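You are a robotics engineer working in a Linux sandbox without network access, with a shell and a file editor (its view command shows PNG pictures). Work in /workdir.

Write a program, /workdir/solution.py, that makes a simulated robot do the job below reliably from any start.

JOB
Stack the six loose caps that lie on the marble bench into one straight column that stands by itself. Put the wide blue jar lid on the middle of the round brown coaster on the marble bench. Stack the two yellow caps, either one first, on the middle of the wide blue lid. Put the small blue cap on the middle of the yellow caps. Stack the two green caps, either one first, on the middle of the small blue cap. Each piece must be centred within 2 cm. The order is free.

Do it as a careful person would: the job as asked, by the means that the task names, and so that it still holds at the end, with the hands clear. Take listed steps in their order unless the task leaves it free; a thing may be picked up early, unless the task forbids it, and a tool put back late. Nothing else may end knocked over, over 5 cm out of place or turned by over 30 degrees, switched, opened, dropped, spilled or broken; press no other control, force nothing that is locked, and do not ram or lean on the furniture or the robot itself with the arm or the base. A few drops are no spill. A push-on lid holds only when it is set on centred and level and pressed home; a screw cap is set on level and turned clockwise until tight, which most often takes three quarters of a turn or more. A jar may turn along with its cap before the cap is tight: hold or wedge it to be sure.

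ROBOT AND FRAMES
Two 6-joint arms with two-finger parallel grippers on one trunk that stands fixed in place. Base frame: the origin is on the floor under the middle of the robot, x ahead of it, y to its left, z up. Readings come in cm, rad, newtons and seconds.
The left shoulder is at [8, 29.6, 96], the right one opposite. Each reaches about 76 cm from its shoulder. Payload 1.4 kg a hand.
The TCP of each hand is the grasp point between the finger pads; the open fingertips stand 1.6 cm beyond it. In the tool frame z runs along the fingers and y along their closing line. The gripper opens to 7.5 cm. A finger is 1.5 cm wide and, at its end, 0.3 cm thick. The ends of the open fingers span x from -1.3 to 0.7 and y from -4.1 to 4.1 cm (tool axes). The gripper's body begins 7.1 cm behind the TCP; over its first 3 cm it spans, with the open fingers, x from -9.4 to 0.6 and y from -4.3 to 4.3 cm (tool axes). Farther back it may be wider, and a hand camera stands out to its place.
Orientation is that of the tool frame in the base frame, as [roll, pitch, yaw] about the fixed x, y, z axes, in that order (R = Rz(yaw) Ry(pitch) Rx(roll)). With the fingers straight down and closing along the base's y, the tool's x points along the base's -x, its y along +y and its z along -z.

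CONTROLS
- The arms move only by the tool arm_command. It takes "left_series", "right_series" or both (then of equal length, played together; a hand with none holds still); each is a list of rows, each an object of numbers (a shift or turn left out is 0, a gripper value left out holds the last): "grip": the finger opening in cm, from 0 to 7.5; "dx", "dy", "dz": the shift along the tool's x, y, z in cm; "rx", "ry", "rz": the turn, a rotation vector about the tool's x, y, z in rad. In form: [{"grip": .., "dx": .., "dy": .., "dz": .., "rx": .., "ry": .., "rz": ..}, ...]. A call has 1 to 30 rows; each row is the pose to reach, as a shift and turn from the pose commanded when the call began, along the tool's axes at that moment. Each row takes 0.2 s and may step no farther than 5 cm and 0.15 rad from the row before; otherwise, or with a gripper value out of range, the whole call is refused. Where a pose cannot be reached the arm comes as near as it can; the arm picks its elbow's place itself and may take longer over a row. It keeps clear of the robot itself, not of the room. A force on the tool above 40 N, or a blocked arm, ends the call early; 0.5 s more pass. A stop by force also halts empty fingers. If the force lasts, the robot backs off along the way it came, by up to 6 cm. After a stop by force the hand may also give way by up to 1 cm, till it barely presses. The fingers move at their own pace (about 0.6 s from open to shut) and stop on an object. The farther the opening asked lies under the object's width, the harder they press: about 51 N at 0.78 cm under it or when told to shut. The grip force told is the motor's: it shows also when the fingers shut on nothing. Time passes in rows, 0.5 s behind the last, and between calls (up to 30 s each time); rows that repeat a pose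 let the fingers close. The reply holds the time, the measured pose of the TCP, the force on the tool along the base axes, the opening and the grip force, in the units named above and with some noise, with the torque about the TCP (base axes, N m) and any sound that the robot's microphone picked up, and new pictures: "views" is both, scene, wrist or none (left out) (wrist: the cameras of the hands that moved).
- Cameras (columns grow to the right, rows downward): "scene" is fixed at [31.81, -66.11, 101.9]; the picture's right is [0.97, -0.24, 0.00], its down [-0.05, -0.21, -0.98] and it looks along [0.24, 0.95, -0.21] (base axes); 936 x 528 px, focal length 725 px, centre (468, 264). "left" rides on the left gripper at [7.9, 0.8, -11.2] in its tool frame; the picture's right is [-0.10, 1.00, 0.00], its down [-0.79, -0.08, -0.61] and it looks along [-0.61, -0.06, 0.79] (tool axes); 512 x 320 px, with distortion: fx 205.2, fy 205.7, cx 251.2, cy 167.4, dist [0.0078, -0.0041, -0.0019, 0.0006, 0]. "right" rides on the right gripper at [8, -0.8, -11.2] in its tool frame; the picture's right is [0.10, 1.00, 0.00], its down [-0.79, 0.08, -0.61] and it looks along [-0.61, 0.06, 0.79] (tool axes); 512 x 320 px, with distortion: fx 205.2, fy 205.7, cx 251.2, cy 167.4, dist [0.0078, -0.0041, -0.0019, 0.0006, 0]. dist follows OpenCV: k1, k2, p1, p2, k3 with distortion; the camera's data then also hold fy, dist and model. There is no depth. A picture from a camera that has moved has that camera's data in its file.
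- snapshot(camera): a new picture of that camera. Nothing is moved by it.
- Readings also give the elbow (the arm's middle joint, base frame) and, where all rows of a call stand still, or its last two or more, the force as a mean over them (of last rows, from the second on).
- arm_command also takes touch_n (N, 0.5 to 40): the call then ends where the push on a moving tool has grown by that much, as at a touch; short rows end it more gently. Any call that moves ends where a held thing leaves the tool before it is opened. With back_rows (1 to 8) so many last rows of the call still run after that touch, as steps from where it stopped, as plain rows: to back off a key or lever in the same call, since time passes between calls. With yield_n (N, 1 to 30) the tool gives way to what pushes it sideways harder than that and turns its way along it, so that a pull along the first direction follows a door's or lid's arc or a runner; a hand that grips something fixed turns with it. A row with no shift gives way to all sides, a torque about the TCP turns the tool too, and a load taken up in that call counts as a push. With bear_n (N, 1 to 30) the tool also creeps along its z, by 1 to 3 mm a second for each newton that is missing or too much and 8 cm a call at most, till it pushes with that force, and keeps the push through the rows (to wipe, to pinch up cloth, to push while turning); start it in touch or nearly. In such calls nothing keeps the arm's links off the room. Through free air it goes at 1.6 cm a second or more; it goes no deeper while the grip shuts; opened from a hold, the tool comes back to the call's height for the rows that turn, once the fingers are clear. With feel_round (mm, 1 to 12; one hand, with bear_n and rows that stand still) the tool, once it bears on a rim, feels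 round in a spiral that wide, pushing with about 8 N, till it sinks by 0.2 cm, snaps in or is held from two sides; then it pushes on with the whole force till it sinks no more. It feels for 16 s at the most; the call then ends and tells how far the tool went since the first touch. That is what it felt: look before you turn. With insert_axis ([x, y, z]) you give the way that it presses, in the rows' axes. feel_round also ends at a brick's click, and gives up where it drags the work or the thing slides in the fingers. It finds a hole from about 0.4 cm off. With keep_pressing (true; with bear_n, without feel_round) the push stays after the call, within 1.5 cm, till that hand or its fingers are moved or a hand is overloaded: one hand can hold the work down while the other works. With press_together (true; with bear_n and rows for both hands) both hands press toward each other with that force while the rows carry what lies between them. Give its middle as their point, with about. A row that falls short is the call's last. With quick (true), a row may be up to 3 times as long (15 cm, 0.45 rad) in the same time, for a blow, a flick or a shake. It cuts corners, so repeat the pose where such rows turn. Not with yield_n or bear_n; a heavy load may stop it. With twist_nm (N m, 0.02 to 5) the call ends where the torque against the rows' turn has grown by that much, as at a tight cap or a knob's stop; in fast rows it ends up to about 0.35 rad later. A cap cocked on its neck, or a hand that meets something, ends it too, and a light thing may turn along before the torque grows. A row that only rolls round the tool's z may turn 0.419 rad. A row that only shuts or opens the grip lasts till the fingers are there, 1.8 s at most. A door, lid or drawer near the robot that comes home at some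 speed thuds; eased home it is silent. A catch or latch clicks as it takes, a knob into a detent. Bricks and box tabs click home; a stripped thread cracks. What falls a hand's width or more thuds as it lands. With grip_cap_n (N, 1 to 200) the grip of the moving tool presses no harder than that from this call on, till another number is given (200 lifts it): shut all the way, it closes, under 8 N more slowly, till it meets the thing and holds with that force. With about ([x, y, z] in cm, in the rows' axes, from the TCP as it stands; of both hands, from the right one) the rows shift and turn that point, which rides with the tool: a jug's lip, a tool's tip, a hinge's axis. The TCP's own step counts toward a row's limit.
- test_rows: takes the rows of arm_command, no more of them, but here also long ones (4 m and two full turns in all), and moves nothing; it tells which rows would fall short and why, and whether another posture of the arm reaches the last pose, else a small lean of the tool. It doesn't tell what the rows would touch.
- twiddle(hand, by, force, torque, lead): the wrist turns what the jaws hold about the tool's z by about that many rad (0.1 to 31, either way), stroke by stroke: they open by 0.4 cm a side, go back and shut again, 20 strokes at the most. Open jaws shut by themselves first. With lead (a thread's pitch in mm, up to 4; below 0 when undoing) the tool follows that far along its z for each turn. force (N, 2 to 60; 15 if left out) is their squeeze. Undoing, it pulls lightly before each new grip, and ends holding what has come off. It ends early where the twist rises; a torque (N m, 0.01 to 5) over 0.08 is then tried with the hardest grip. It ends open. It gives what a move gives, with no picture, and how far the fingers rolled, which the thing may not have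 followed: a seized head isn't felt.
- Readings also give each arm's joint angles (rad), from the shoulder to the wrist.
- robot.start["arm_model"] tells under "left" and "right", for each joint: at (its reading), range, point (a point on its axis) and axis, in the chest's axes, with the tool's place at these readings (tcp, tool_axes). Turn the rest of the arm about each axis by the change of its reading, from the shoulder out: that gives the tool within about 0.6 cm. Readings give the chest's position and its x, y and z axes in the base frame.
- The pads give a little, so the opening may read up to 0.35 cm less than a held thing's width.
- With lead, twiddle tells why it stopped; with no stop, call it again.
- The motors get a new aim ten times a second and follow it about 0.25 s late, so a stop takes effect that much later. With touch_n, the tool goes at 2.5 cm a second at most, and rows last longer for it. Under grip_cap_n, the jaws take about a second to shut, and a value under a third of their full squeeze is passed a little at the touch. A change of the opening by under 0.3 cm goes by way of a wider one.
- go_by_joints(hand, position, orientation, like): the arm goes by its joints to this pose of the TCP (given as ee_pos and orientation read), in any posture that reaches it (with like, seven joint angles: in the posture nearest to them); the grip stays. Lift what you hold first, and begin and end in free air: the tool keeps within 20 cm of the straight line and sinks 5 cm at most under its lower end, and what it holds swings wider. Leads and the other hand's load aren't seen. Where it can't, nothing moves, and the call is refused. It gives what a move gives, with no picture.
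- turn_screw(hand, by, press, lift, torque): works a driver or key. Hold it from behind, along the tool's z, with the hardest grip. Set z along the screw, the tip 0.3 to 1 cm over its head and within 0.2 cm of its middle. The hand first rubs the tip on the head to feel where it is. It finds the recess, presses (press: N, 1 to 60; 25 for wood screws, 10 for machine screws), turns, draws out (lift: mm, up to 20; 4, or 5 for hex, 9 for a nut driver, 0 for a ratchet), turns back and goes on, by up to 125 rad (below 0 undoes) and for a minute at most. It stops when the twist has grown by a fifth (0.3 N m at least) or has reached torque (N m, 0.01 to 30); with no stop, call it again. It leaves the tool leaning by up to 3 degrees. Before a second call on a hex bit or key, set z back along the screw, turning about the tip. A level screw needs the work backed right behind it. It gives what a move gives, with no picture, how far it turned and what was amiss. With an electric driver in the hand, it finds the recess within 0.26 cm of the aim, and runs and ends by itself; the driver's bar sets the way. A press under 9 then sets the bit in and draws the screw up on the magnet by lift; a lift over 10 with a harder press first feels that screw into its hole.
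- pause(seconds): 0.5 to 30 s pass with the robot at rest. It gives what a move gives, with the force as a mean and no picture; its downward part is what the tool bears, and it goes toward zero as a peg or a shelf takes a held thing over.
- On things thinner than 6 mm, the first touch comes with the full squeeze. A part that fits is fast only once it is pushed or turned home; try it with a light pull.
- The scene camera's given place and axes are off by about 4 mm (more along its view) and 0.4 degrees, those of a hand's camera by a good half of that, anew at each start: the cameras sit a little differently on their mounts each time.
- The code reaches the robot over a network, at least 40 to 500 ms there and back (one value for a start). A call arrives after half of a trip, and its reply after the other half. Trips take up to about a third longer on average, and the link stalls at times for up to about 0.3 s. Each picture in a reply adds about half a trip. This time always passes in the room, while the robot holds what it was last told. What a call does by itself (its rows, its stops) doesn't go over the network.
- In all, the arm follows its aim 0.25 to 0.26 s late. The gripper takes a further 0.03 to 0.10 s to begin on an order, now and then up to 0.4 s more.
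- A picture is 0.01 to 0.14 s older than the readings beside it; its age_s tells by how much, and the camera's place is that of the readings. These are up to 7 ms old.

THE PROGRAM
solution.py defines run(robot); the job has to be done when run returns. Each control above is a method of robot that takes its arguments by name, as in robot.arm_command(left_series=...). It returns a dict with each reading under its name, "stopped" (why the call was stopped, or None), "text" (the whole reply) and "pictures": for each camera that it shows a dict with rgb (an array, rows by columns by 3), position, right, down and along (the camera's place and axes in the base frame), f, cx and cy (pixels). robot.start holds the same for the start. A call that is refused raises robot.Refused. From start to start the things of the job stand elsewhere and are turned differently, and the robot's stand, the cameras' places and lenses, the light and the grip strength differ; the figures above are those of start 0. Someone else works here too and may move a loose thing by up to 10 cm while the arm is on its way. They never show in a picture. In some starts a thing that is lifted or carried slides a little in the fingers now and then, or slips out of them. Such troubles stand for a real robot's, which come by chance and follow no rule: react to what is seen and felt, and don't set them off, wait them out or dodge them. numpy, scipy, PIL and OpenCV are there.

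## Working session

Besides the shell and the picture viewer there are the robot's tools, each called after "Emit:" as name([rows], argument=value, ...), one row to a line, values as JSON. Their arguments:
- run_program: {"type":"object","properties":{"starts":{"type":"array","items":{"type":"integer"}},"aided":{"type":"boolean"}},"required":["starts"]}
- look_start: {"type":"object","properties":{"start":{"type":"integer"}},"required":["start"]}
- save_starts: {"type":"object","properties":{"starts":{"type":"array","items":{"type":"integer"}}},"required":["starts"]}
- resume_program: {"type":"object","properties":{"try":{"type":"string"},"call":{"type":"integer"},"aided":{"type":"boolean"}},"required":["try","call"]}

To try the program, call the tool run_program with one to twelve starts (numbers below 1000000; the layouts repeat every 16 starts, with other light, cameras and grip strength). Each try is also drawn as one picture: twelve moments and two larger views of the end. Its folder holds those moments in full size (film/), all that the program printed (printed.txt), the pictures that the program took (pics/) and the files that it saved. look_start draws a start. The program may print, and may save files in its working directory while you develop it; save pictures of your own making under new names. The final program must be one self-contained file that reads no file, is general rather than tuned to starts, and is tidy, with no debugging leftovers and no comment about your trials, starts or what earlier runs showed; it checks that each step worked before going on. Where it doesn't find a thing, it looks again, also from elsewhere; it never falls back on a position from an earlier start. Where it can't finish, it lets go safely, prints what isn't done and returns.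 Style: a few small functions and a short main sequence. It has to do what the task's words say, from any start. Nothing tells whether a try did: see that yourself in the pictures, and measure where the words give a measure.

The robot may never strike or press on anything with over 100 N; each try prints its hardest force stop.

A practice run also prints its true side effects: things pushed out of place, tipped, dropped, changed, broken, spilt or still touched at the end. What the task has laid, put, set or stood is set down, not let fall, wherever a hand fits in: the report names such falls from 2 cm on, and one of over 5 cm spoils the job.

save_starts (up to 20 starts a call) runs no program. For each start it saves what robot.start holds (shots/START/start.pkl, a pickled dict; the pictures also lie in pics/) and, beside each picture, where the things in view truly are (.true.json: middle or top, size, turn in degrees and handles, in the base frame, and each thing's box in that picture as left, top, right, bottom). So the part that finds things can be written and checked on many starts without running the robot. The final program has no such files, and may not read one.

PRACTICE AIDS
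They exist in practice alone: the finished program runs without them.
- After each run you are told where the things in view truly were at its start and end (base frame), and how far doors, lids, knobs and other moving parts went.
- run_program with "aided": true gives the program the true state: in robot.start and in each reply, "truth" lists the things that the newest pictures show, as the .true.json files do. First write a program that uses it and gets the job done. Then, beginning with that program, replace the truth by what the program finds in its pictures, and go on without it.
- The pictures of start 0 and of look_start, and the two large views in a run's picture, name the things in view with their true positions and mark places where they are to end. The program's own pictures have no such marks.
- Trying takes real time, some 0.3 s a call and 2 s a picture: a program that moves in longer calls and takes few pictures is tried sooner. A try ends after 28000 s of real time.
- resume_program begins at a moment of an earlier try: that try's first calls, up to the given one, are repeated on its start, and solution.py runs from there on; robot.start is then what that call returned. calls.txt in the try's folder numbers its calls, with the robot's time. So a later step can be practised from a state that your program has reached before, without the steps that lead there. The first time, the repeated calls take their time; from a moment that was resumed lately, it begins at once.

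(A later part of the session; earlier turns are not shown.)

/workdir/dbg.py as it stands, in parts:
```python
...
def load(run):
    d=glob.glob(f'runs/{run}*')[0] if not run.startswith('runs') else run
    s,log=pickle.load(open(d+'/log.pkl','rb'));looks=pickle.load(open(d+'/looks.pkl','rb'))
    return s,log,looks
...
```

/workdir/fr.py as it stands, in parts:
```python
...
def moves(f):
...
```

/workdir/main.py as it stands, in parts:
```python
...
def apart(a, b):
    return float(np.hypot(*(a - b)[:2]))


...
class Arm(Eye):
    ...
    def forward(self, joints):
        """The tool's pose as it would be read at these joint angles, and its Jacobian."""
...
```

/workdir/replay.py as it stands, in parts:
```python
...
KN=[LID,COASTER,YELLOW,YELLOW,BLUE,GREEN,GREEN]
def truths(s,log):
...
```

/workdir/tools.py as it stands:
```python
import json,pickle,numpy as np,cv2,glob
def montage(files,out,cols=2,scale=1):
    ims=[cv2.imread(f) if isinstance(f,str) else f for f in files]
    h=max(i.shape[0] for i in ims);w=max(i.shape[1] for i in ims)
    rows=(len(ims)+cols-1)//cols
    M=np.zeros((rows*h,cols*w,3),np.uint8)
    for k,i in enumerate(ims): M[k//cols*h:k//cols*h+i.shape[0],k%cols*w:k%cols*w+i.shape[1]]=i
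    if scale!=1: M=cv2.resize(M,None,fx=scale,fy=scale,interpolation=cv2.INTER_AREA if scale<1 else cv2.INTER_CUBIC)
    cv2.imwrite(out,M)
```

```bash
cd /workdir && python fr.py runs/006_start8/log.pkl 0 200 | cut -c1-130; cat runs/008_start8/trace.txt
```

```text
  1 l 15 da [-526.8 -628.0  290.1  -22.4] dq [-521.0 -625.0  291.0  -24.0] lead [  -5.8   -3.0   -0.9    1.6   -5.1   -7.2] 
  3 r 17 da [-771.4 -429.1  301.2 -243.6] dq [-768.0 -424.0  307.0 -235.0] lead [  -3.4   -5.1   -5.8   -8.6   -7.3   -1.9] 
  5 l 30 da [ 835.9 1302.3 -1119.3 -228.1] dq [ 834.0 1282.0 -1099.0 -243.0] lead [   1.9   18.3  -20.3   14.9   -5.2   -9.1] 
  6 l  1 da [   0.0    0.0    0.0    0.0] dq [   0.0   -1.0   -2.0    0.0] lead [   1.9   19.3  -18.3   14.9   -5.2   -9.1] 
  7 l  1 da [   0.0    0.0    0.0    0.0] dq [   0.0    0.0    0.0    0.0] lead [   1.9   19.3  -18.3   14.9   -5.2   -9.1] 
  8 l  1 da [   0.0    0.0    0.0    0.0] dq [   0.0    0.0    0.0    0.0] lead [   1.9   19.3  -18.3   14.9   -5.2   -9.1] 
  9 l  1 da [   0.0    0.0    0.0    0.0] dq [   0.0    0.0    0.0    0.0] lead [   1.9   19.3  -18.3   14.9   -5.2   -9.1] 
 10 l  1 da [   0.0    0.0    0.0    0.0] dq [   0.0    1.0    0.0    0.0] lead [   1.9   18.3  -18.3   14.9   -5.2   -9.1] 
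 11 l  1 da [   0.0    0.0    0.0    0.0] dq [   0.0    0.0    0.0    0.0] lead [   1.9   18.3  -18.3   14.9   -5.2   -9.1] 
 12 l  4 da [   0.0    0.0    0.0    0.0] dq [   0.0    0.0    0.0    0.0] lead [   1.9   18.3  -18.3   14.9   -5.2   -9.1] 
 13 l  4 da [   0.0    0.0    0.0    0.0] dq [   0.0    0.0    0.0    0.0] lead [   1.9   18.3  -18.3   14.9   -5.2   -9.1] 
 14 l  4 da [   0.0    0.0    0.0    0.0] dq [   0.0    0.0   -2.0    0.0] lead [   1.9   18.3  -16.3   14.9   -5.2   -9.1] 
 17 l  4 da [   0.1 -134.7  260.6 -125.9] dq [   0.0 -103.0  241.0 -105.0] lead [   2.0  -13.4    3.3   -6.0   -4.1   -7.0] 
 18 l  1 da [   0.0    0.0    0.0    0.0] dq [   0.0    0.0    0.0    0.0] lead [   2.0  -13.4    3.3   -6.0   -4.1   -7.0] 
 19 l  4 da [  -0.1  134.8 -260.8  126.0] dq [   2.0  110.0 -251.0  114.0] lead [  -0.1   11.4   -6.5    6.0   -4.2   -7.1] 
 20 l  1 da [   0.0    0.0    0.0    0.0] dq [  -2.0    2.0    0.0    1.0] lead [   1.9    9.4   -6.5    5.0   -4.2   -7.1] 
 21 l  4 da [   0.1 -134.8  260.8 -126.0] dq [   0.0 -106.0  242.0 -111.0] lead [   2.0  -19.4   12.3  -10.0   -4.1   -5.0] 
 22 l  1 da [   0.0    0.0    0.0    0.0] dq [   0.0    0.0    0.0    0.0] lead [   2.0  -19.4   12.3  -10.0   -4.1   -5.0] 
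 23 l  4 da [  -0.1  134.8 -260.8  126.0] dq [   2.0   96.0 -225.0  104.0] lead [  -0.1   19.4  -23.5   12.0   -4.2   -5.1] 
 24 l  1 da [   0.0    0.0    0.0    0.0] dq [   0.0    0.0   -2.0    0.0] lead [  -0.1   19.4  -21.5   12.0   -4.2   -5.1] 
 25 l  4 da [   0.1 -134.8  260.8 -126.0] dq [   0.0  -98.0  225.0 -101.0] lead [  -0.0  -17.4   14.3  -13.0   -4.1   -5.0] 
 26 l  1 da [   0.0    0.0    0.0    0.0] dq [   0.0    0.0    0.0    0.0] lead [  -0.0  -17.4   14.3  -13.0   -4.1   -5.0] 
 27 l  4 da [  -0.1  134.8 -260.8  126.0] dq [  -2.0  106.0 -239.0  107.0] lead [   1.9   11.4   -7.5    6.0   -4.2   -5.1] 
 28 l  1 da [   0.0    0.0    0.0    0.0] dq [   0.0    0.0   -1.0    0.0] lead [   1.9   11.4   -6.5    6.0   -4.2   -5.1] 
 29 l  5 da [   0.1 -134.8  260.8 -126.0] dq [   0.0 -103.0  240.0 -110.0] lead [   2.0  -20.4   14.3  -10.0   -4.1   -5.0] 
 30 l  1 da [   0.0    0.0    0.0    0.0] dq [   0.0   -1.0    0.0    0.0] lead [   2.0  -19.4   14.3  -10.0   -4.1   -5.0] 
 31 l  5 da [  -0.1  134.8 -260.8  126.0] dq [   0.0  106.0 -240.0  111.0] lead [   1.9    9.4   -6.5    5.0   -4.2   -5.1] 
 32 l  1 da [   0.0    0.0    0.0    0.0] dq [   0.0    0.0   -2.0    0.0] lead [   1.9    9.4   -4.5    5.0   -4.2   -5.1] 
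 33 l  5 da [   0.1 -134.8  260.8 -126.0] dq [   2.0 -117.0  265.0 -120.0] lead [  -0.0   -8.4   -8.7   -1.0   -4.1   -5.0] 
 34 l  1 da [   0.0    0.0    0.0    0.0] dq [   0.0    0.0    0.0    0.0] lead [  -0.0   -8.4   -8.7   -1.0   -4.1   -5.0] 
 35 l  5 da [  -0.1  134.8 -260.8  126.0] dq [   0.0  107.0 -242.0  108.0] lead [  -0.1   19.4  -27.5   17.0   -4.2   -5.1] 
 36 l  1 da [   0.0    0.0    0.0    0.0] dq [   0.0    0.0   -2.0    0.0] lead [  -0.1   19.4  -25.5   17.0   -4.2   -5.1] 
 37 l  5 da [   0.1 -134.8  260.8 -126.0] dq [   0.0 -100.0  234.0 -105.0] lead [  -0.0  -15.4    1.3   -4.0   -4.1   -5.0] 
 38 l  1 da [   0.0    0.0    0.0    0.0] dq [   0.0    0.0    0.0    0.0] lead [  -0.0  -15.4    1.3   -4.0   -4.1   -5.0] 
 39 l  5 da [  -0.1  134.8 -260.8  126.0] dq [   0.0  112.0 -257.0  117.0] lead [  -0.1    7.4   -2.5    5.0   -4.2   -5.1] 
 40 l  1 da [   0.0    0.0    0.0    0.0] dq [   0.0    0.0    0.0    0.0] lead [  -0.1    7.4   -2.5    5.0   -4.2   -5.1] 
 41 l  8 da [   0.1 -134.8  260.8 -126.0] dq [  -2.0 -103.0  243.0 -110.0] lead [   2.0  -24.4   15.3  -11.0   -4.1   -5.0] 
 42 l  1 da [   0.0    0.0    0.0    0.0] dq [   0.0    0.0    1.0    0.0] lead [   2.0  -24.4   14.3  -11.0   -4.1   -5.0] 
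 43 l  8 da [  -0.1  134.8 -260.8  126.0] dq [   2.0  103.0 -242.0  110.0] lead [  -0.1    7.4   -4.5    5.0   -4.2   -5.1] 
 44 l  1 da [   0.0    0.0    0.0    0.0] dq [   0.0    0.0   -2.0    0.0] lead [  -0.1    7.4   -2.5    5.0   -4.2   -5.1] 
 45 l  8 da [   0.1 -134.8  260.8 -126.0] dq [   0.0 -115.0  258.0 -117.0] lead [  -0.0  -12.4    0.3   -4.0   -4.1   -5.0] 
 46 l  1 da [   0.0    0.0    0.0    0.0] dq [   0.0    0.0    0.0    0.0] lead [  -0.0  -12.4    0.3   -4.0   -4.1   -5.0] 
 47 l  8 da [  -0.1  134.8 -260.8  126.0] dq [   0.0  104.0 -240.0  110.0] lead [  -0.1   18.4  -20.5   12.0   -4.2   -5.1] 
 48 l  1 da [   0.0    0.0    0.0    0.0] dq [   0.0    0.0    0.0    0.0] lead [  -0.1   18.4  -20.5   12.0   -4.2   -5.1] 
 49 l  8 da [   0.1 -134.8  260.8 -126.0] dq [   0.0  -97.0  228.0 -103.0] lead [  -0.0  -19.4   12.3  -11.0   -4.1   -5.0] 
 50 l  1 da [   0.0    0.0    0.0    0.0] dq [   0.0    0.0    0.0    0.0] lead [  -0.0  -19.4   12.3  -11.0   -4.1   -5.0] 
 51 l  8 da [  -0.1  134.8 -260.8  126.0] dq [   0.0   94.0 -225.0  102.0] lead [  -0.1   21.4  -23.5   13.0   -4.2   -5.1] 
 52 l  1 da [   0.0    0.0    0.0    0.0] dq [   0.0    0.0    0.0    0.0] lead [  -0.1   21.4  -23.5   13.0   -4.2   -4.1] 
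 53 l  1 da [   0.0   -8.5   16.6   -8.1] dq [   0.0    2.0    0.0    0.0] lead [  -0.1   10.9   -6.9    4.8   -4.2   -4.1] 
 54 l  1 da [   0.0   -8.1   15.8   -7.7] dq [  -2.0    0.0    0.0    0.0] lead [   1.9    2.8    8.9   -2.9   -4.2   -4.1] 
 55 l  1 da [   0.0   -7.8   15.3   -7.5] dq [   0.0    0.0   12.0   -2.0] lead [   1.9   -5.0   12.2   -8.3   -4.2   -4.1] 
 56 l  1 da [   0.0   -7.6   14.9   -7.2] dq [   2.0    0.0   23.0   -9.0] lead [  -0.1  -12.6    4.0   -6.6   -4.2   -5.1] 
 57 l  1 da [   0.0   -7.4   14.5   -7.0] dq [   0.0    0.0    0.0    0.0] lead [  -0.1  -20.0   18.5  -13.6   -4.1   -4.1] 
 58 l  1 da [   0.0   -7.3   14.1   -6.8] dq [   0.0   -6.0   17.0   -8.0] lead [  -0.1  -21.3   15.6  -12.5   -4.1   -5.1] 
 59 l  1 da [   0.0   -7.1   13.8   -6.7] dq [  -2.0   -5.0   16.0   -7.0] lead [   1.9  -23.4   13.3  -12.1   -4.1   -4.1] 
 60 l  1 da [   0.0   -6.9   13.4   -6.5] dq [   2.0   -3.0    2.0    0.0] lead [  -0.1  -27.3   24.8  -18.6   -4.1   -5.1] 
 61 l  1 da [   0.0   -6.8   13.1   -6.4] dq [   0.0   -9.0   16.0   -6.0] lead [  -0.1  -25.1   21.9  -19.0   -4.1   -4.1] 
 62 l  1 da [   0.0   -6.7   12.9   -6.2] dq [  -2.0   -7.0   12.0   -7.0] lead [   1.9  -24.8   22.8  -18.2   -4.1   -4.1] 
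 63 l  1 da [   0.0   -6.5   12.6   -6.1] dq [   2.0   -7.0   19.0   -8.0] lead [  -0.1  -24.3   16.4  -16.3   -4.1   -4.1] 
 64 l  1 da [   0.0   -6.4   12.4   -6.0] dq [  -2.0   -7.0    9.0   -4.0] lead [   1.9  -23.7   19.8  -18.2   -4.1   -4.0] 
 65 l  1 da [   0.0    0.9    2.2   -3.1] dq [   0.0    0.0    3.0   -5.0] lead [   1.9  -22.8   19.0  -16.4   -4.1   -4.0] 
 66 l  1 da [  -0.0    0.9    2.3   -3.2] dq [   2.0   -2.0    7.0   -5.0] lead [  -0.1  -19.9   14.3  -14.6   -4.1   -4.0] 
 67 l  1 da [  -0.0    0.9    2.3   -3.2] dq [  -2.0    2.0    0.0   -2.0] lead [   1.9  -21.0   16.6  -15.8   -4.1   -4.0] 
 68 l  1 da [  -0.0    0.9    2.2   -3.2] dq [   2.0    0.0    2.0   -4.0] lead [  -0.1  -20.1   16.8  -14.9   -4.1   -5.0] 
 69 l  1 da [  -0.0    0.9    2.2   -3.1] dq [   0.0    0.0    0.0    0.0] lead [  -0.1  -19.2   19.1  -18.1   -4.1   -4.0] 
 70 l  1 da [  -0.0    0.9    2.2   -3.1] dq [   0.0    0.0    0.0   -1.0] lead [  -0.1  -18.2   21.2  -20.2   -4.1   -4.0] 
 71 l  1 da [  -0.0    1.0    2.2   -3.1] dq [   0.0    0.0    2.0   -7.0] lead [  -0.1  -17.3   21.4  -16.3   -4.1   -5.0] 
 72 l  1 da [  -0.0    1.0    2.1   -3.1] dq [   0.0    0.0    3.0   -4.0] lead [  -0.1  -16.3   20.5  -15.4   -4.1   -5.0] 
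 73 l  1 da [  -0.0    1.0    2.1   -3.1] dq [   0.0    0.0    9.0   -7.0] lead [  -0.1  -15.3   13.6  -11.5   -4.1   -4.0] 
 74 l  1 da [  -0.0    1.0    2.1   -3.1] dq [   0.0    0.0    0.0    0.0] lead [  -0.1  -14.3   15.7  -14.5   -4.1   -4.0] 
 75 l  1 da [  -0.0    1.0    2.0   -3.1] dq [  -2.0    0.0   14.0  -10.0] lead [   1.9  -13.2    3.7   -7.6   -4.1   -4.0] 
 76 l  1 da [  -0.0    1.0    2.0   -3.0] dq [   2.0    0.0    0.0    0.0] lead [  -0.1  -12.2    5.7  -10.6   -4.1   -4.0] 
tilt 24 slope 0.0 q3 0.79 play [  -5.4  -14.0   -8.0   -1.4   -3.6   -7.8] [   2.5   17.6   -0.0    6.0    3.0    3.0]
[[   0.9   -0.5    0.0    0.9    0.1    0.7    0.6    0.1    1.6    1.6   -1.4    4.0]
 [   3.1    0.4    2.9    1.3    0.6    1.3    2.3   -1.1    1.7    0.7   -0.5    0.2]
 [   0.4   -0.4    1.4    1.6    0.7    3.0    0.6   -0.8   -1.7   -1.1    0.1   -3.5]
 [   0.6    2.0    2.4   -1.3    2.1   -0.4    0.1    0.1   -0.4    0.5   -0.2    0.1]]
tilt 24 slope 0.7 q3 0.74 play [  -5.3  -14.0  -14.9    0.7   -3.6   -7.9] [   2.1   14.6   -0.0   12.0    3.1    4.9]
[[   1.6   -1.6    3.4    0.5   -0.2    1.4    0.4   -0.3    1.8   -0.7   -1.0   -0.7]
 [   4.3    0.4    3.9    2.4   -2.0    3.4    0.7    0.5    3.3    0.3    1.4    1.1]
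 [   0.3    1.3    1.9    0.4   -0.2    1.6   -3.9    0.1    1.9   -0.5    0.0   -0.6]
 [   0.8    0.3    0.6    1.5   -0.4   -0.2    0.5    0.1    0.0    0.5   -2.4    0.6]]
tilt 22 slope 0.0 q3 1.81 play [  -4.4  -14.0  -14.9   -6.4   -3.6   -6.4] [   2.1   11.1    3.0   12.0    2.7    3.6]
[[  -0.5    0.3    2.2   -0.9    0.4    0.3    2.4   -0.6    2.2   -0.0   -0.1   -0.0]
 [   0.5   -0.3   -1.1    0.3   -1.5   -0.4    0.1   -1.1    1.1   -1.1   -0.3   -2.2]
 [   0.1    0.7    1.2    1.2   -0.1    1.1   -0.4    1.5   -0.6   -0.1   -0.2   -0.8]
 [   0.3    0.3   -1.4    0.8    1.2   -1.4   -0.6   -0.6   -0.1   -1.2   -0.0   -0.7]]
tilt 22 slope 0.7 q3 1.83 play [  -5.5  -14.0   -8.3   -6.7   -3.8   -9.7] [   1.8    9.4    3.0   12.0    2.7    3.8]
[[  -2.2    1.1   -0.8   -1.8   -0.7   -0.3   -0.8   -0.0    1.2    0.4    0.6    0.8]
 [   0.2   -1.1   -0.7    1.0    0.9   -1.1   -0.2   -0.5    0.6    0.2    0.6    0.4]
 [  -2.4    0.3   -0.6   -0.9    0.7   -1.1    0.7    1.7   -0.1    3.4    0.7    0.6]
 [  -1.4   -0.7   -0.6   -2.1    1.1   -1.9    0.6   -0.3    1.0    0.2   -0.4    0.4]]
tilt 52 slope 0.0 q3 1.09 play [  -4.5  -14.0  -10.3   -6.0   -4.0   -7.7] [   1.4   11.5    9.9   12.0    3.5    4.8]
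[[  -0.8   -0.1   -4.4   -1.6   -1.0   -2.9    0.3   -2.4    0.1   -0.5    0.1   -1.0]
 [   1.0   -1.8    1.1    1.4    0.6    0.9    0.2   -1.4   -0.7    0.0    0.6   -0.0]
 [  -1.3   -1.3    1.4   -1.0    1.3    0.0   -0.9   -1.3    1.0    0.0   -0.3    0.0]
 [  -0.0   -0.4    2.6   -0.6   -0.9   -3.7   -3.0   -0.8   -7.0   -0.3   -0.0   -1.3]]
tilt 52 slope 0.7 q3 1.14 play [  -5.1  -14.0  -12.0   -6.0   -7.0   -7.9] [   1.6   12.9    9.9   11.3    3.5    4.2]
[[   1.4   -1.6    1.8    0.4   -0.8   -0.3    0.1   -1.8   -1.6    0.6   -1.3    0.8]
 [   0.6    0.3    0.7    0.8    1.6   -0.3   -0.3   -0.7   -0.8    0.3    1.0    0.4]
 [   1.4    0.3    0.5   -0.3    0.1   -1.2   -0.5   -0.2    0.5    0.0   -1.2    0.0]
 [  -3.2   -0.4   -2.7    0.5   -0.1    1.7    0.3    1.4    0.9    0.6   -0.6    0.8]]
tilt 40 slope 0.0 q3 1.30 play [  -5.1  -14.0  -12.7   -4.2   -6.5   -6.0] [   1.3   14.1    6.8   11.3    2.6    3.4]
[[   0.9    0.2   -0.6    1.6    0.1    2.7    1.6   -1.4    1.3   -0.6   -0.1   -0.8]
 [  -0.1   -1.3    0.0   -0.5    0.7   -1.1    0.7   -0.0    1.6    0.5   -0.0   -0.2]
 [   1.2    2.2    0.2    0.8   -0.6   -0.6    1.1    1.4    0.1    2.1    0.1    1.5]
 [   1.3   -0.5    2.3    0.2   -1.2    0.9    0.6    0.4    2.2   -0.3    1.2   -0.3]]
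tilt 40 slope 0.7 q3 1.32 play [  -4.7  -14.0  -16.8   -1.3   -6.5   -7.1] [   0.5   15.4    6.8   10.3    3.5    4.5]
[[   0.1    1.1   -0.7    0.7    0.5    0.3   -1.1    0.3    0.0    0.0   -0.1    0.0]
 [   2.0    1.8    1.3    1.7   -0.3    1.3    0.5    0.9    1.3    3.2    0.2    2.6]
 [   0.3   -0.8   -0.8   -0.8    0.7    0.4   -1.2   -1.8   -1.0    2.4    0.2    1.0]
 [   1.3   -0.1    3.6    0.8   -0.1   -0.3   -1.0    0.7   -3.3    0.2    1.3    0.6]]
```

```bash
cd /workdir && cat dbg.py | head -60; cat t16.py; python - <<'E'
import pickle
s,log=pickle.load(open('runs/011_start9/log.pkl','rb'))
print(log[162][2]['truth'])
E
```

```text
"""dbg.py RUN n1 n2 ... : redo these looks with the present main.py and draw them"""
import pickle,types,json,sys,time,glob
import main
from main import *
from tools import montage
np.set_printoptions(precision=2,suppress=True,linewidth=200)
def maps(v):
    m=v.match;return np.uint8(np.clip(m['blue'][...,None]*[255,80,0]+m['green'][...,None]*[0,255,0]+m['yellow'][...,None]*[0,255,255]+m['cork'][...,None]*[0,0,255],0,255))
def load(run):
    d=glob.glob(f'runs/{run}*')[0] if not run.startswith('runs') else run
    s,log=pickle.load(open(d+'/log.pkl','rb'));looks=pickle.load(open(d+'/looks.pkl','rb'))
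    return s,log,looks
def reply_of(s,log,n):
    if n==0: return s
    r=dict(log[n-1][2]);r['pictures']={k:dict(p,rgb=cv2.imdecode(p['rgb'],1)) for k,p in r['pictures'].items()};return r
def world_at(s,L):
    w=World(types.SimpleNamespace(start=s));w.state[:]=L['state'];w.cov=L['cov'].copy();w.ground=L['ground']
    for t,d in zip(w.things,L['things']): vars(t).update(d)
    for e in w.arms+[w.scene]:
        d=dict(L['eyes'][e.name]);ld=d.pop('load');vars(e).update(d);e.load=ld and Load(w.things[ld[0]],ld[1],ld[2])
    return w,{e.name:e for e in w.arms+[w.scene]}[L['eye']]
def redo(w,eye,reply,verbose=True,zoom=3):
    rec=[];of=main.find
    def f(view,kind,guess,spread,hidden,reach,up=UP):
        r=of(view,kind,guess,spread,hidden,reach,up);body=cylinder(kind,up)
        p,n=silhouette(body,view,r.centre);px=view.project(p)
        rec.append((kind,view.project(silhouette(body,view,guess)[0]),px,sample(hidden,px)[0]>=.5,r,view))
        if verbose: print('   ',kind.name,'guess',guess,'fit-guess',r.centre-guess,'vis %.2f agr %.2f reach %d'%(r.visible,r.agreeing,reach),'depth %.3f'%(view.depth(r.centre)/view.depth(guess)))
        return r
    main.find=f
    try: w.take_in(eye,reply)
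    finally: main.find=of
    v=View(reply['pictures'][eye.name]);ims=[]
    for base in (np.uint8(np.clip(v.rgb[...,::-1]*(150/max(np.median(v.rgb.max(2)),90)),0,255)),maps(v)):
        im=cv2.resize(base,None,fx=zoom,fy=zoom,interpolation=cv2.INTER_CUBIC)
        for kind,g,px,hid,r,_ in rec:
            for q,h in zip(px,hid): cv2.circle(im,tuple(np.int32((q+.5)*zoom*16)),16,(255,0,255) if h else (255,255,255) if r.agreeing>.5 else (0,0,255),-1,shift=4)
        ims.append(im)
    return ims,rec
def code(w):
    held=[a.load.thing for a in w.arms if a.load]
    return ''.join('^' if t in held else 'X' if t.seen else '!' if not t.present else '.' if t.seen is None else '-' for t in w.things)
if __name__=='__main__':
    s,log,looks=load(sys.argv[1]);T=[]
    for n in map(int,sys.argv[2:]):
        L=next(l for l in looks if l['n']==n);w,eye=world_at(s,L);print('look',n,eye.name)
        ims,rec=redo(w,eye,reply_of(s,log,n),zoom=2);print('  ->',code(w))
        T+=[im[416:,360:1384] if eye.name=='scene' else im for im in ims]
    montage(T,'v/a.png',2,.9 if len(T)>2 else 1)
from replay import *
import fr
np.set_printoptions(precision=2,suppress=True,linewidth=200,formatter=None)
R=[]
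for run in sorted(glob.glob('runs/009*')+glob.glob('runs/01[01]*')):
    s,log,looks=load(run);T=truths(s,log);M={m['i']:m for m in fr.moves(run+'/log.pkl')};held=None
    for n,(name,k,r) in enumerate(log,1):
        if n not in M: continue
        m=M[n];a=m['arm'];g=k[a.name+'_series'][0].get('grip');P=a.forward(m['q'])[0]
        if g: held=None
        if g==0:
            i=min([0,2,3,4,5,6],key=lambda i:np.linalg.norm(T[n][i]-P[:3,3]));held=(a,i);prev=None
        if held and held[0] is a:
            e=turn([0,0,-a.heading(P[:3,3])])@(T[n][held[1]]-apply(P,PAD))
            z=T[n][held[1]][2];kind=KN[held[1]];bottom=z-kind.height/2
            sup=max([BENCH]+[T[n][j][2]+KN[j].height/2 for j in range(7) if j!=held[1] and apart(T[n][j],T[n][held[1]])<KN[j].radius+kind.radius])
            if prev is not None: R.append(dict(run=run[5:],n=n,de=e-prev,e=e,q=m['q'],dq=m['q']-m['q0'],lead=m['a']-m['q'],gap=bottom-sup,rows=len(m['path']),F=m['f'],da=m['a']-m['a0']))
            prev=e
pickle.dump(R,open('err.pkl','wb'))
[{'name': 'lid', 'centre': [60.5, -0.1, 73.9], 'size': [6.6, 6.5, 2.6], 'yaw': -112.0, 'tilt': 0, 'foot_top_z': [72.6, 75.2]}, {'name': 'coaster', 'centre': [60.5, -0.1, 72.3], 'size': [10.0, 10.0, 0.6], 'yaw': 168.0, 'tilt': 0, 'foot_top_z': [72.0, 72.6]}, {'name': 'lid', 'centre': [60.7, -0.2, 75.8], 'size': [3.2, 3.2, 1.3], 'yaw': -102.0, 'tilt': 0, 'foot_top_z': [75.2, 76.5]}, {'name': 'lid', 'centre': [60.8, -0.1, 77.1], 'size': [3.2, 3.2, 1.3], 'yaw': -82.0, 'tilt': 0, 'foot_top_z': [76.5, 77.8]}, {'name': 'lid', 'centre': [60.7, 0.0, 78.4], 'size': [3.2, 3.2, 1.3], 'yaw': -78.0, 'tilt': 0, 'foot_top_z': [77.8, 79.1]}, {'name': 'lid', 'centre': [61.0, 0.2, 81.2], 'size': [2.7, 2.7, 1.1], 'yaw': -95.0, 'tilt': 0, 'foot_top_z': [80.7, 81.8]}, {'name':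 'lid', 'centre': [60.8, 0.1, 79.6], 'size': [2.7, 2.7, 1.1], 'yaw': -82.0, 'tilt': 0, 'foot_top_z': [79.1, 80.2]}, {'name': 'steel flask', 'centre': [82.6, 12.5, 86.6], 'size': [18.0, 11.4, 29.2], 'yaw': -87.0, 'tilt': 0, 'foot_top_z': [72.0, 101.2], 'handles': [[83.1, 4.1, 93.3]]}, {'name': 'flask lid', 'centre': [82.5, 14.1, 101.2], 'size': [11.7, 11.7, 4.4], 'yaw': -87.0, 'tilt': 0, 'foot_top_z': [99.0, 103.4]}, {'name': 'drinking glass', 'centre': [78.6, 33.1, 79.0], 'size': [7.1, 7.1, 13.2], 'yaw': -90.0, 'tilt': 0, 'foot_top_z': [72.4, 85.6]}, {'name': 'white tray', 'centre': [79.7, 33.8, 72.9], 'size': [23.1, 29.7, 1.9], 'yaw': -90.0, 'tilt': 0, 'foot_top_z': [72.0, 73.9]}, {'name': 'top chest drawer', 'centre': [52.0, 29.8, 53.8], 'handles': [[34.8, 44.7, 55.6], [34.8, 14.9, 55.6]], 'moves': 'slides', 'axis': [-1.0, 0.0, 0.0], 'now': 0.0, 'shut_open': [0.0, 34.3]}]
```

```bash
cd /workdir && cat replay.py | head -50; cat > t20.py <<'E'
from replay import *
import fr
np.set_printoptions(precision=2,suppress=True,linewidth=200,formatter={'float':lambda x:'%5.2f'%x})
rows=[]
for run in sorted(glob.glob('runs/'+(sys.argv[1] if len(sys.argv)>1 else '01[01]*'))):
    s,log,looks=load(run);T=truths(s,log);M={m['i']:m for m in fr.moves(run+'/log.pkl')};held=None
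    for n,(name,k,r) in enumerate(log,1):
        if n not in M: continue
        m=M[n];a=m['arm'];g=k[a.name+'_series'][0].get('grip');P=a.forward(m['q'])[0]
        if g and held and held[0] is a:
            i=held[1];b=n-1;kind=KN[i];z=T[b][i][2]
            under=[j for j in range(7) if j!=i and apart(T[b][j],T[b][i])<KN[j].radius+kind.radius and T[b][j][2]<z]
            if under:
                j=max(under,key=lambda j:T[b][j][2]);e=min(n+2,len(T)-1)
                gp=z-kind.height/2-T[b][j][2]-KN[j].height/2
                rows.append((gp,f"{run[5:]:12s} {n:3d} {kind.name[:6]:6s} gap {gp:5.2f} off {apart(T[b][i],T[b][j]):.2f} -> {apart(T[e][i],T[e][j]):.2f} moved {apart(T[e][i],T[b][i]):.2f} under moved {apart(T[e][j],T[b][j]):.2f} q3 {m['q'][2]:.2f} handdz {P[2,3]-a.forward(m['q0'])[0][2,3]:.2f}"))
        if g: held=None
        if g==0: held=(a,min([0,2,3,4,5,6],key=lambda i:np.linalg.norm(T[n][i]-P[:3,3])))
for _,l in sorted(rows): print(l)
E
python t20.py
```

```text
"""replay.py [-v] RUN... : run the present perception over a log, and compare with the truth"""
from dbg import *
KN=[LID,COASTER,YELLOW,YELLOW,BLUE,GREEN,GREEN]
def truths(s,log):
    f=lambda r:[t for t in r.get('truth',[]) if t['name'] in('lid','coaster')]
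    P=[np.array(t['centre']) for t in f(s)];size=[max(t['size']) for t in f(s)];out=[list(P)]
    for _,_,r in log:
        tr=f(r);used=set();ui=set()
        for d,i,j in sorted((np.linalg.norm(P[i]-t['centre'])+(100 if abs(max(t['size'])-size[i])>.3 else 0),i,j) for i in range(len(P)) for j,t in enumerate(tr)):
            if i not in ui and j not in used: ui.add(i);used.add(j);P[i]=np.array(tr[j]['centre'])
        out.append(list(P))
    return out
def replay(run,verbose=False,upto=9999,hook=None):
    s,log,looks=load(run);w=World(types.SimpleNamespace(start=s));A={a.name:a for a in w.arms};T=truths(s,log);done=0;E=[];odd=[]
    def true(n,c,kind): return min((p for p,k in zip(T[n],KN) if k is kind),key=lambda p:np.linalg.norm(p-c)) if T[n] else c
    for L in looks:
        if L['n']>upto: break
        for n in range(done+1,L['n']+1):
            name,k,r=log[n-1]
            if name=='snapshot': continue
            a=A[k.get('hand') or ('left' if 'left_series' in k else 'right')];g=k.get(a.name+'_series',[{}])[0].get('grip')
            if g and a.load:
                if a.holds():
                    t=a.load.thing;c=apply(a.pose(),a.load.centre);base=max([x for x in w.standing() if apart(x.centre,c)<x.kind.radius],key=lambda x:x.top,default=None)
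                    if base: E.append((c-base.centre)-(true(n-1,c,t.kind)-true(n-1,base.centre,base.kind)))
                    for u in w.standing(): w.loosen(u.slot[:2],.1*(u.kind is not COASTER and apart(u.centre,c)<2))
                    w.put(t,np.r_[c[:2],(base.top if base else BENCH)+t.kind.height/2],.3,.03)
                a.load=None
            a.read(r)
            if g==0 and a.width>1:
                pose=a.pose();t=min((x for x in w.standing() if x.kind is not COASTER),key=lambda t:np.linalg.norm(t.centre-apply(pose,PAD)))
                a.load=Load(t,local(pose,t.centre)*[1,0,1],unit(pose[2,:3]*[1,0,1]));t.mapped=t.present=False
        done=max(done,L['n'])
        for a in w.arms: a.mount=L['eyes'][a.name]['mount']
        eye=A.get(L['eye'],w.scene);before=[(t.present,t.centre) for t in w.things]
        if hook: hook(w,eye,L,reply_of(s,log,L['n']))
        else: w.take_in(eye,reply_of(s,log,L['n']))
        c=code(w);jump=[f'{t.kind.name}{t.centre}' for t,(p,q) in zip(w.things,before) if L['n'] and t.present and (not p or np.linalg.norm(t.centre-q)>.7)]
        if '-' in c or '!' in c or jump: odd.append(f"{L['n']}{eye.name[0]}:{c}{jump or ''}")
        if verbose: print(L['n'],eye.name,c,jump or '',eye.load.centre if eye.load else '')
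    err=np.array([t.centre-true(done,t.centre,t.kind) for t in w.standing()])
    return w,np.array(E),err,odd
if __name__=='__main__':
    v='-v' in sys.argv;ALL=[]
    for run in [a for a in sys.argv[1:] if a!='-v']:
        w,E,err,odd=replay(run,v,136 if run.endswith('010_start7') else 9999);ALL+=list(E)
        print(run,'col',len(w.column()),'rel err mm',' '.join(str(np.int32(np.round(e*10))) for e in E),'| map spread',(err-err[1:].mean(0))[0,:2],abs(err[1:]-err[1:].mean(0)).max(0),odd)
    ALL=np.array(ALL);print('mean',ALL.mean(0),'rms',np.sqrt((ALL**2).mean(0)))
010_start1    61 yellow gap -0.05 off 0.22 -> 0.22 moved 0.00 under moved 0.00 q3 0.92 handdz 0.01
010_start2    63 yellow gap -0.05 off 0.10 -> 0.10 moved 0.00 under moved 0.00 q3 0.87 handdz 0.13
010_start3    59 yellow gap -0.05 off 0.20 -> 0.22 moved 0.14 under moved 0.36 q3 0.87 handdz 0.07
010_start5    60 yellow gap -0.05 off 0.32 -> 0.32 moved 0.00 under moved 0.00 q3 0.91 handdz 0.18
011_start12   63 yellow gap -0.05 off 0.45 -> 0.36 moved 0.10 under moved 0.00 q3 0.61 handdz -0.22
011_start16  151 yellow gap -0.05 off 0.67 -> 0.73 moved 0.10 under moved 0.22 q3 0.71 handdz 0.05
010_start1    85 yellow gap -0.00 off 0.22 -> 0.20 moved 0.00 under moved 0.10 q3 0.89 handdz 0.06
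010_start1   166 green  gap -0.00 off 0.10 -> 0.10 moved 0.00 under moved 0.00 q3 0.90 handdz 0.09
010_start2    87 yellow gap -0.00 off 0.28 -> 0.28 moved 0.00 under moved 0.00 q3 0.88 handdz 0.00
010_start2   138 green  gap -0.00 off 0.14 -> 0.20 moved 0.14 under moved 0.00 q3 0.76 handdz 0.15
010_start3    85 yellow gap -0.00 off 0.32 -> 0.32 moved 0.00 under moved 0.00 q3 0.90 handdz -0.05
010_start3   136 green  gap -0.00 off 0.22 -> 0.22 moved 0.00 under moved 0.00 q3 0.88 handdz -0.02
010_start6    88 yellow gap -0.00 off 0.20 -> 0.20 moved 0.00 under moved 0.00 q3 0.93 handdz -0.00
010_start6   138 green  gap -0.00 off 0.22 -> 0.14 moved 0.10 under moved 0.00 q3 0.86 handdz -0.01
010_start7   132 green  gap -0.00 off 0.14 -> 0.10 moved 0.40 under moved 0.61 q3 0.87 handdz 0.11
010_start1   139 small  gap  0.00 off 0.14 -> 0.14 moved 0.00 under moved 0.00 q3 0.86 handdz 0.06
010_start2   113 small  gap  0.00 off 0.10 -> 0.10 moved 0.00 under moved 0.00 q3 1.08 handdz 0.00
010_start3   112 small  gap  0.00 off 0.20 -> 0.30 moved 0.10 under moved 0.00 q3 0.81 handdz -0.02
010_start7   270 green  gap  0.00 off 0.14 -> 0.36 moved 0.40 under moved 0.22 q3 1.38 handdz 0.01
010_start1   190 green  gap  0.00 off 0.28 -> 0.28 moved 0.00 under moved 0.00 q3 0.81 handdz 0.08
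010_start2   162 green  gap  0.00 off 0.20 -> 0.14 moved 0.14 under moved 0.00 q3 0.90 handdz 0.14
010_start3   160 green  gap  0.00 off 0.10 -> 0.10 moved 0.00 under moved 0.00 q3 0.91 handdz 0.10
010_start6   162 green  gap  0.00 off 0.10 -> 0.10 moved 0.14 under moved 0.00 q3 0.85 handdz 0.09
011_start13  163 green  gap  0.00 off 0.10 -> 0.10 moved 0.00 under moved 0.00 q3 0.85 handdz 0.02
011_start9   169 green  gap  0.00 off 0.20 -> 4.71 moved 13.60 under moved 9.01 q3 0.81 handdz -0.20
010_start1    36 wide b gap  0.00 off 0.10 -> 0.20 moved 0.10 under moved 0.00 q3 0.86 handdz 0.05
010_start2    39 wide b gap  0.00 off 0.20 -> 0.20 moved 0.00 under moved 0.00 q3 0.89 handdz 0.06
010_start3    35 wide b gap  0.00 off 0.22 -> 0.22 moved 0.14 under moved 0.00 q3 0.98 handdz 0.00
010_start6    35 wide b gap  0.00 off 0.40 -> 0.40 moved 0.00 under moved 0.00 q3 0.87 handdz 0.13
011_start11   34 wide b gap  0.00 off 0.32 -> 0.32 moved 0.00 under moved 0.00 q3 1.03 handdz -0.00
010_start7    59 yellow gap  0.05 off 0.64 -> 0.64 moved 0.00 under moved 0.14 q3 0.93 handdz 0.00
011_start10   60 yellow gap  0.05 off 0.32 -> 0.32 moved 0.00 under moved 0.00 q3 0.84 handdz 0.06
011_start11   58 yellow gap  0.05 off 0.36 -> 0.36 moved 0.00 under moved 0.00 q3 0.99 handdz -0.07
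011_start14   87 yellow gap  0.05 off 0.36 -> 0.36 moved 0.00 under moved 0.00 q3 0.87 handdz 0.07
010_start5    86 yellow gap  0.10 off 0.22 -> 0.22 moved 0.00 under moved 0.00 q3 0.87 handdz -0.01
010_start5   111 small  gap  0.10 off 0.10 -> 0.10 moved 0.00 under moved 0.00 q3 0.85 handdz 0.00
010_start5   135 green  gap  0.10 off 0.28 -> 0.28 moved 0.00 under moved 0.00 q3 0.82 handdz 0.06
010_start6   113 small  gap  0.10 off 0.10 -> 0.10 moved 0.00 under moved 0.00 q3 0.90 handdz -0.07
010_start7    83 yellow gap  0.10 off 0.30 -> 0.30 moved 0.00 under moved 0.00 q3 0.94 handdz 0.08
010_start7   108 small  gap  0.10 off 0.14 -> 0.10 moved 0.10 under moved 0.00 q3 0.90 handdz -0.13
011_start10  110 small  gap  0.10 off 0.22 -> 0.20 moved 0.10 under moved 0.00 q3 0.87 handdz 0.07
011_start11  110 small  gap  0.10 off 0.28 -> 0.22 moved 0.10 under moved 0.00 q3 0.93 handdz 0.07
011_start13   84 yellow gap  0.10 off 0.28 -> 0.28 moved 0.00 under moved 0.00 q3 0.86 handdz 0.10
011_start14  135 small  gap  0.10 off 0.10 -> 0.20 moved 0.10 under moved 0.00 q3 0.84 handdz -0.13
011_start4   168 small  gap  0.10 off 0.45 -> 0.45 moved 0.00 under moved 0.00 q3 1.16 handdz 0.16
011_start9    90 yellow gap  0.10 off 0.14 -> 0.14 moved 0.00 under moved 0.00 q3 0.77 handdz 0.07
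011_start9   140 green  gap  0.10 off 0.14 -> 0.14 moved 0.00 under moved 0.00 q3 0.81 handdz 0.02
010_start5   159 green  gap  0.10 off 0.20 -> 0.20 moved 0.00 under moved 0.00 q3 0.91 handdz 0.11
011_start10  158 green  gap  0.10 off 0.14 -> 0.14 moved 0.00 under moved 0.00 q3 0.79 handdz 0.07
011_start15  163 green  gap  0.10 off 0.00 -> 0.00 moved 0.00 under moved 0.00 q3 0.92 handdz 0.03
010_start5    34 wide b gap  0.10 off 0.20 -> 0.20 moved 0.00 under moved 0.00 q3 0.83 handdz -0.00
010_start7    34 wide b gap  0.10 off 0.10 -> 0.10 moved 0.00 under moved 0.00 q3 0.86 handdz -0.19
011_start10   34 wide b gap  0.10 off 0.14 -> 0.00 moved 0.14 under moved 0.00 q3 0.92 handdz 0.18
011_start12   36 wide b gap  0.10 off 0.14 -> 0.32 moved 0.28 under moved 0.00 q3 0.54 handdz -0.04
011_start13   36 wide b gap  0.10 off 0.14 -> 0.10 moved 0.10 under moved 0.00 q3 0.72 handdz 0.05
011_start23   34 wide b gap  0.10 off 0.22 -> 0.28 moved 0.10 under moved 0.00 q3 0.87 handdz -0.13
011_start9    40 wide b gap  0.10 off 0.10 -> 0.00 moved 0.10 under moved 0.00 q3 0.79 handdz 0.12
010_start6    62 yellow gap  0.15 off 0.41 -> 0.41 moved 0.00 under moved 0.00 q3 0.70 handdz 0.08
011_start13   60 yellow gap  0.15 off 0.14 -> 0.14 moved 0.00 under moved 0.00 q3 0.91 handdz 0.00
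011_start15   62 yellow gap  0.15 off 0.10 -> 0.10 moved 0.00 under moved 0.00 q3 0.87 handdz 0.05
011_start10   86 yellow gap  0.20 off 0.10 -> 0.14 moved 0.10 under moved 0.00 q3 0.85 handdz 0.07
011_start10  134 green  gap  0.20 off 0.10 -> 0.10 moved 0.00 under moved 0.00 q3 0.82 handdz 0.07
011_start11   84 yellow gap  0.20 off 0.32 -> 0.32 moved 0.00 under moved 0.00 q3 0.88 handdz 0.00
011_start11  134 green  gap  0.20 off 0.10 -> 0.10 moved 0.00 under moved 0.00 q3 0.91 handdz -0.15
011_start12   87 yellow gap  0.20 off 0.22 -> 0.22 moved 0.00 under moved 0.00 q3 0.63 handdz 0.01
011_start12  112 small  gap  0.20 off 0.22 -> 0.10 moved 0.14 under moved 0.00 q3 0.64 handdz 0.03
011_start12  136 green  gap  0.20 off 0.14 -> 0.14 moved 0.00 under moved 0.00 q3 0.69 handdz 0.06
011_start13  111 small  gap  0.20 off 0.22 -> 0.28 moved 0.10 under moved 0.00 q3 0.91 handdz -0.07
011_start14  111 yellow gap  0.20 off 0.10 -> 0.10 moved 0.00 under moved 0.00 q3 0.84 handdz 0.04
011_start15   88 yellow gap  0.20 off 0.32 -> 0.32 moved 0.00 under moved 0.00 q3 0.85 handdz -0.12
011_start9   116 small  gap  0.20 off 0.14 -> 0.14 moved 0.00 under moved 0.00 q3 0.88 handdz 0.00
011_start9   251 green  gap  0.20 off 0.10 -> 0.14 moved 0.22 under moved 0.00 q3 0.91 handdz 0.00
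011_start14   34 wide b gap  0.20 off 0.28 -> 0.28 moved 0.00 under moved 0.00 q3 0.81 handdz -0.08
011_start15   36 wide b gap  0.20 off 0.14 -> 0.14 moved 0.00 under moved 0.00 q3 0.77 handdz -0.30
011_start4    37 wide b gap  0.20 off 0.10 -> 0.32 moved 0.22 under moved 0.00 q3 0.72 handdz -0.02
011_start11  158 green  gap  0.20 off 0.00 -> 0.10 moved 0.10 under moved 0.00 q3 0.88 handdz 0.12
011_start12  160 green  gap  0.20 off 0.22 -> 0.22 moved 0.00 under moved 0.00 q3 0.71 handdz -0.07
011_start14  183 green  gap  0.20 off 0.14 -> 0.14 moved 0.00 under moved 0.00 q3 0.81 handdz 0.00
011_start16  344 green  gap  0.20 off 0.22 -> 0.22 moved 0.00 under moved 0.00 q3 0.63 handdz 0.09
011_start4   216 green  gap  0.20 off 0.32 -> 0.32 moved 0.00 under moved 0.00 q3 0.81 handdz 0.28
011_start4    61 yellow gap  0.25 off 0.20 -> 0.20 moved 0.00 under moved 0.00 q3 0.96 handdz 0.12
011_start9    66 yellow gap  0.25 off 0.22 -> 0.22 moved 0.00 under moved 0.00 q3 0.84 handdz 0.07
011_start14  159 green  gap  0.30 off 0.00 -> 0.00 moved 0.00 under moved 0.00 q3 0.84 handdz 0.00
011_start15  115 small  gap  0.30 off 0.14 -> 0.22 moved 0.10 under moved 0.00 q3 0.80 handdz -0.02
011_start16  212 yellow gap  0.30 off 0.71 -> 4.46 moved 3.75 under moved 0.00 q3 0.82 handdz -0.05
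011_start16  295 small  gap  0.30 off 0.14 -> 0.14 moved 0.00 under moved 0.00 q3 0.69 handdz -0.09
011_start23   83 yellow gap  0.30 off 0.00 -> 0.10 moved 0.10 under moved 0.00 q3 0.83 handdz 0.04
011_start23  137 green  gap  0.30 off 0.32 -> 0.36 moved 0.10 under moved 0.00 q3 0.80 handdz 0.08
011_start4    85 yellow gap  0.30 off 0.10 -> 0.10 moved 0.00 under moved 0.00 q3 0.76 handdz -0.13
011_start4   192 green  gap  0.30 off 0.32 -> 0.32 moved 0.00 under moved 0.00 q3 0.77 handdz 0.23
011_start9   226 small  gap  0.30 off 0.30 -> 0.20 moved 0.10 under moved 0.00 q3 0.95 handdz -0.06
011_start23  161 green  gap  0.30 off 0.32 -> 0.32 moved 0.00 under moved 0.00 q3 0.78 handdz 0.02
011_start16  127 wide b gap  0.30 off 0.51 -> 0.50 moved 0.10 under moved 0.00 q3 0.53 handdz -0.02
011_start15  139 green  gap  0.40 off 0.14 -> 0.14 moved 0.00 under moved 0.00 q3 0.94 handdz 0.00
011_start16  320 green  gap  0.40 off 0.14 -> 0.14 moved 0.00 under moved 0.00 q3 0.69 handdz 0.09
011_start23  108 small  gap  0.40 off 0.30 -> 0.30 moved 0.00 under moved 0.00 q3 0.77 handdz 0.21
011_start9   201 small  gap  0.40 off 0.42 -> 0.57 moved 0.14 under moved 0.00 q3 0.54 handdz -0.05
011_start23   59 yellow gap  0.45 off 0.14 -> 0.14 moved 0.00 under moved 0.00 q3 0.86 handdz -0.13
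011_start13  138 green  gap  0.50 off 0.14 -> 0.14 moved 0.00 under moved 0.00 q3 0.91 handdz 0.00
011_start16  242 yellow gap  0.50 off 0.00 -> 0.20 moved 0.20 under moved 0.00 q3 0.64 handdz -0.01
011_start9   276 green  gap  0.50 off 0.22 -> 0.51 moved 0.30 under moved 0.00 q3 0.96 handdz 0.07
```

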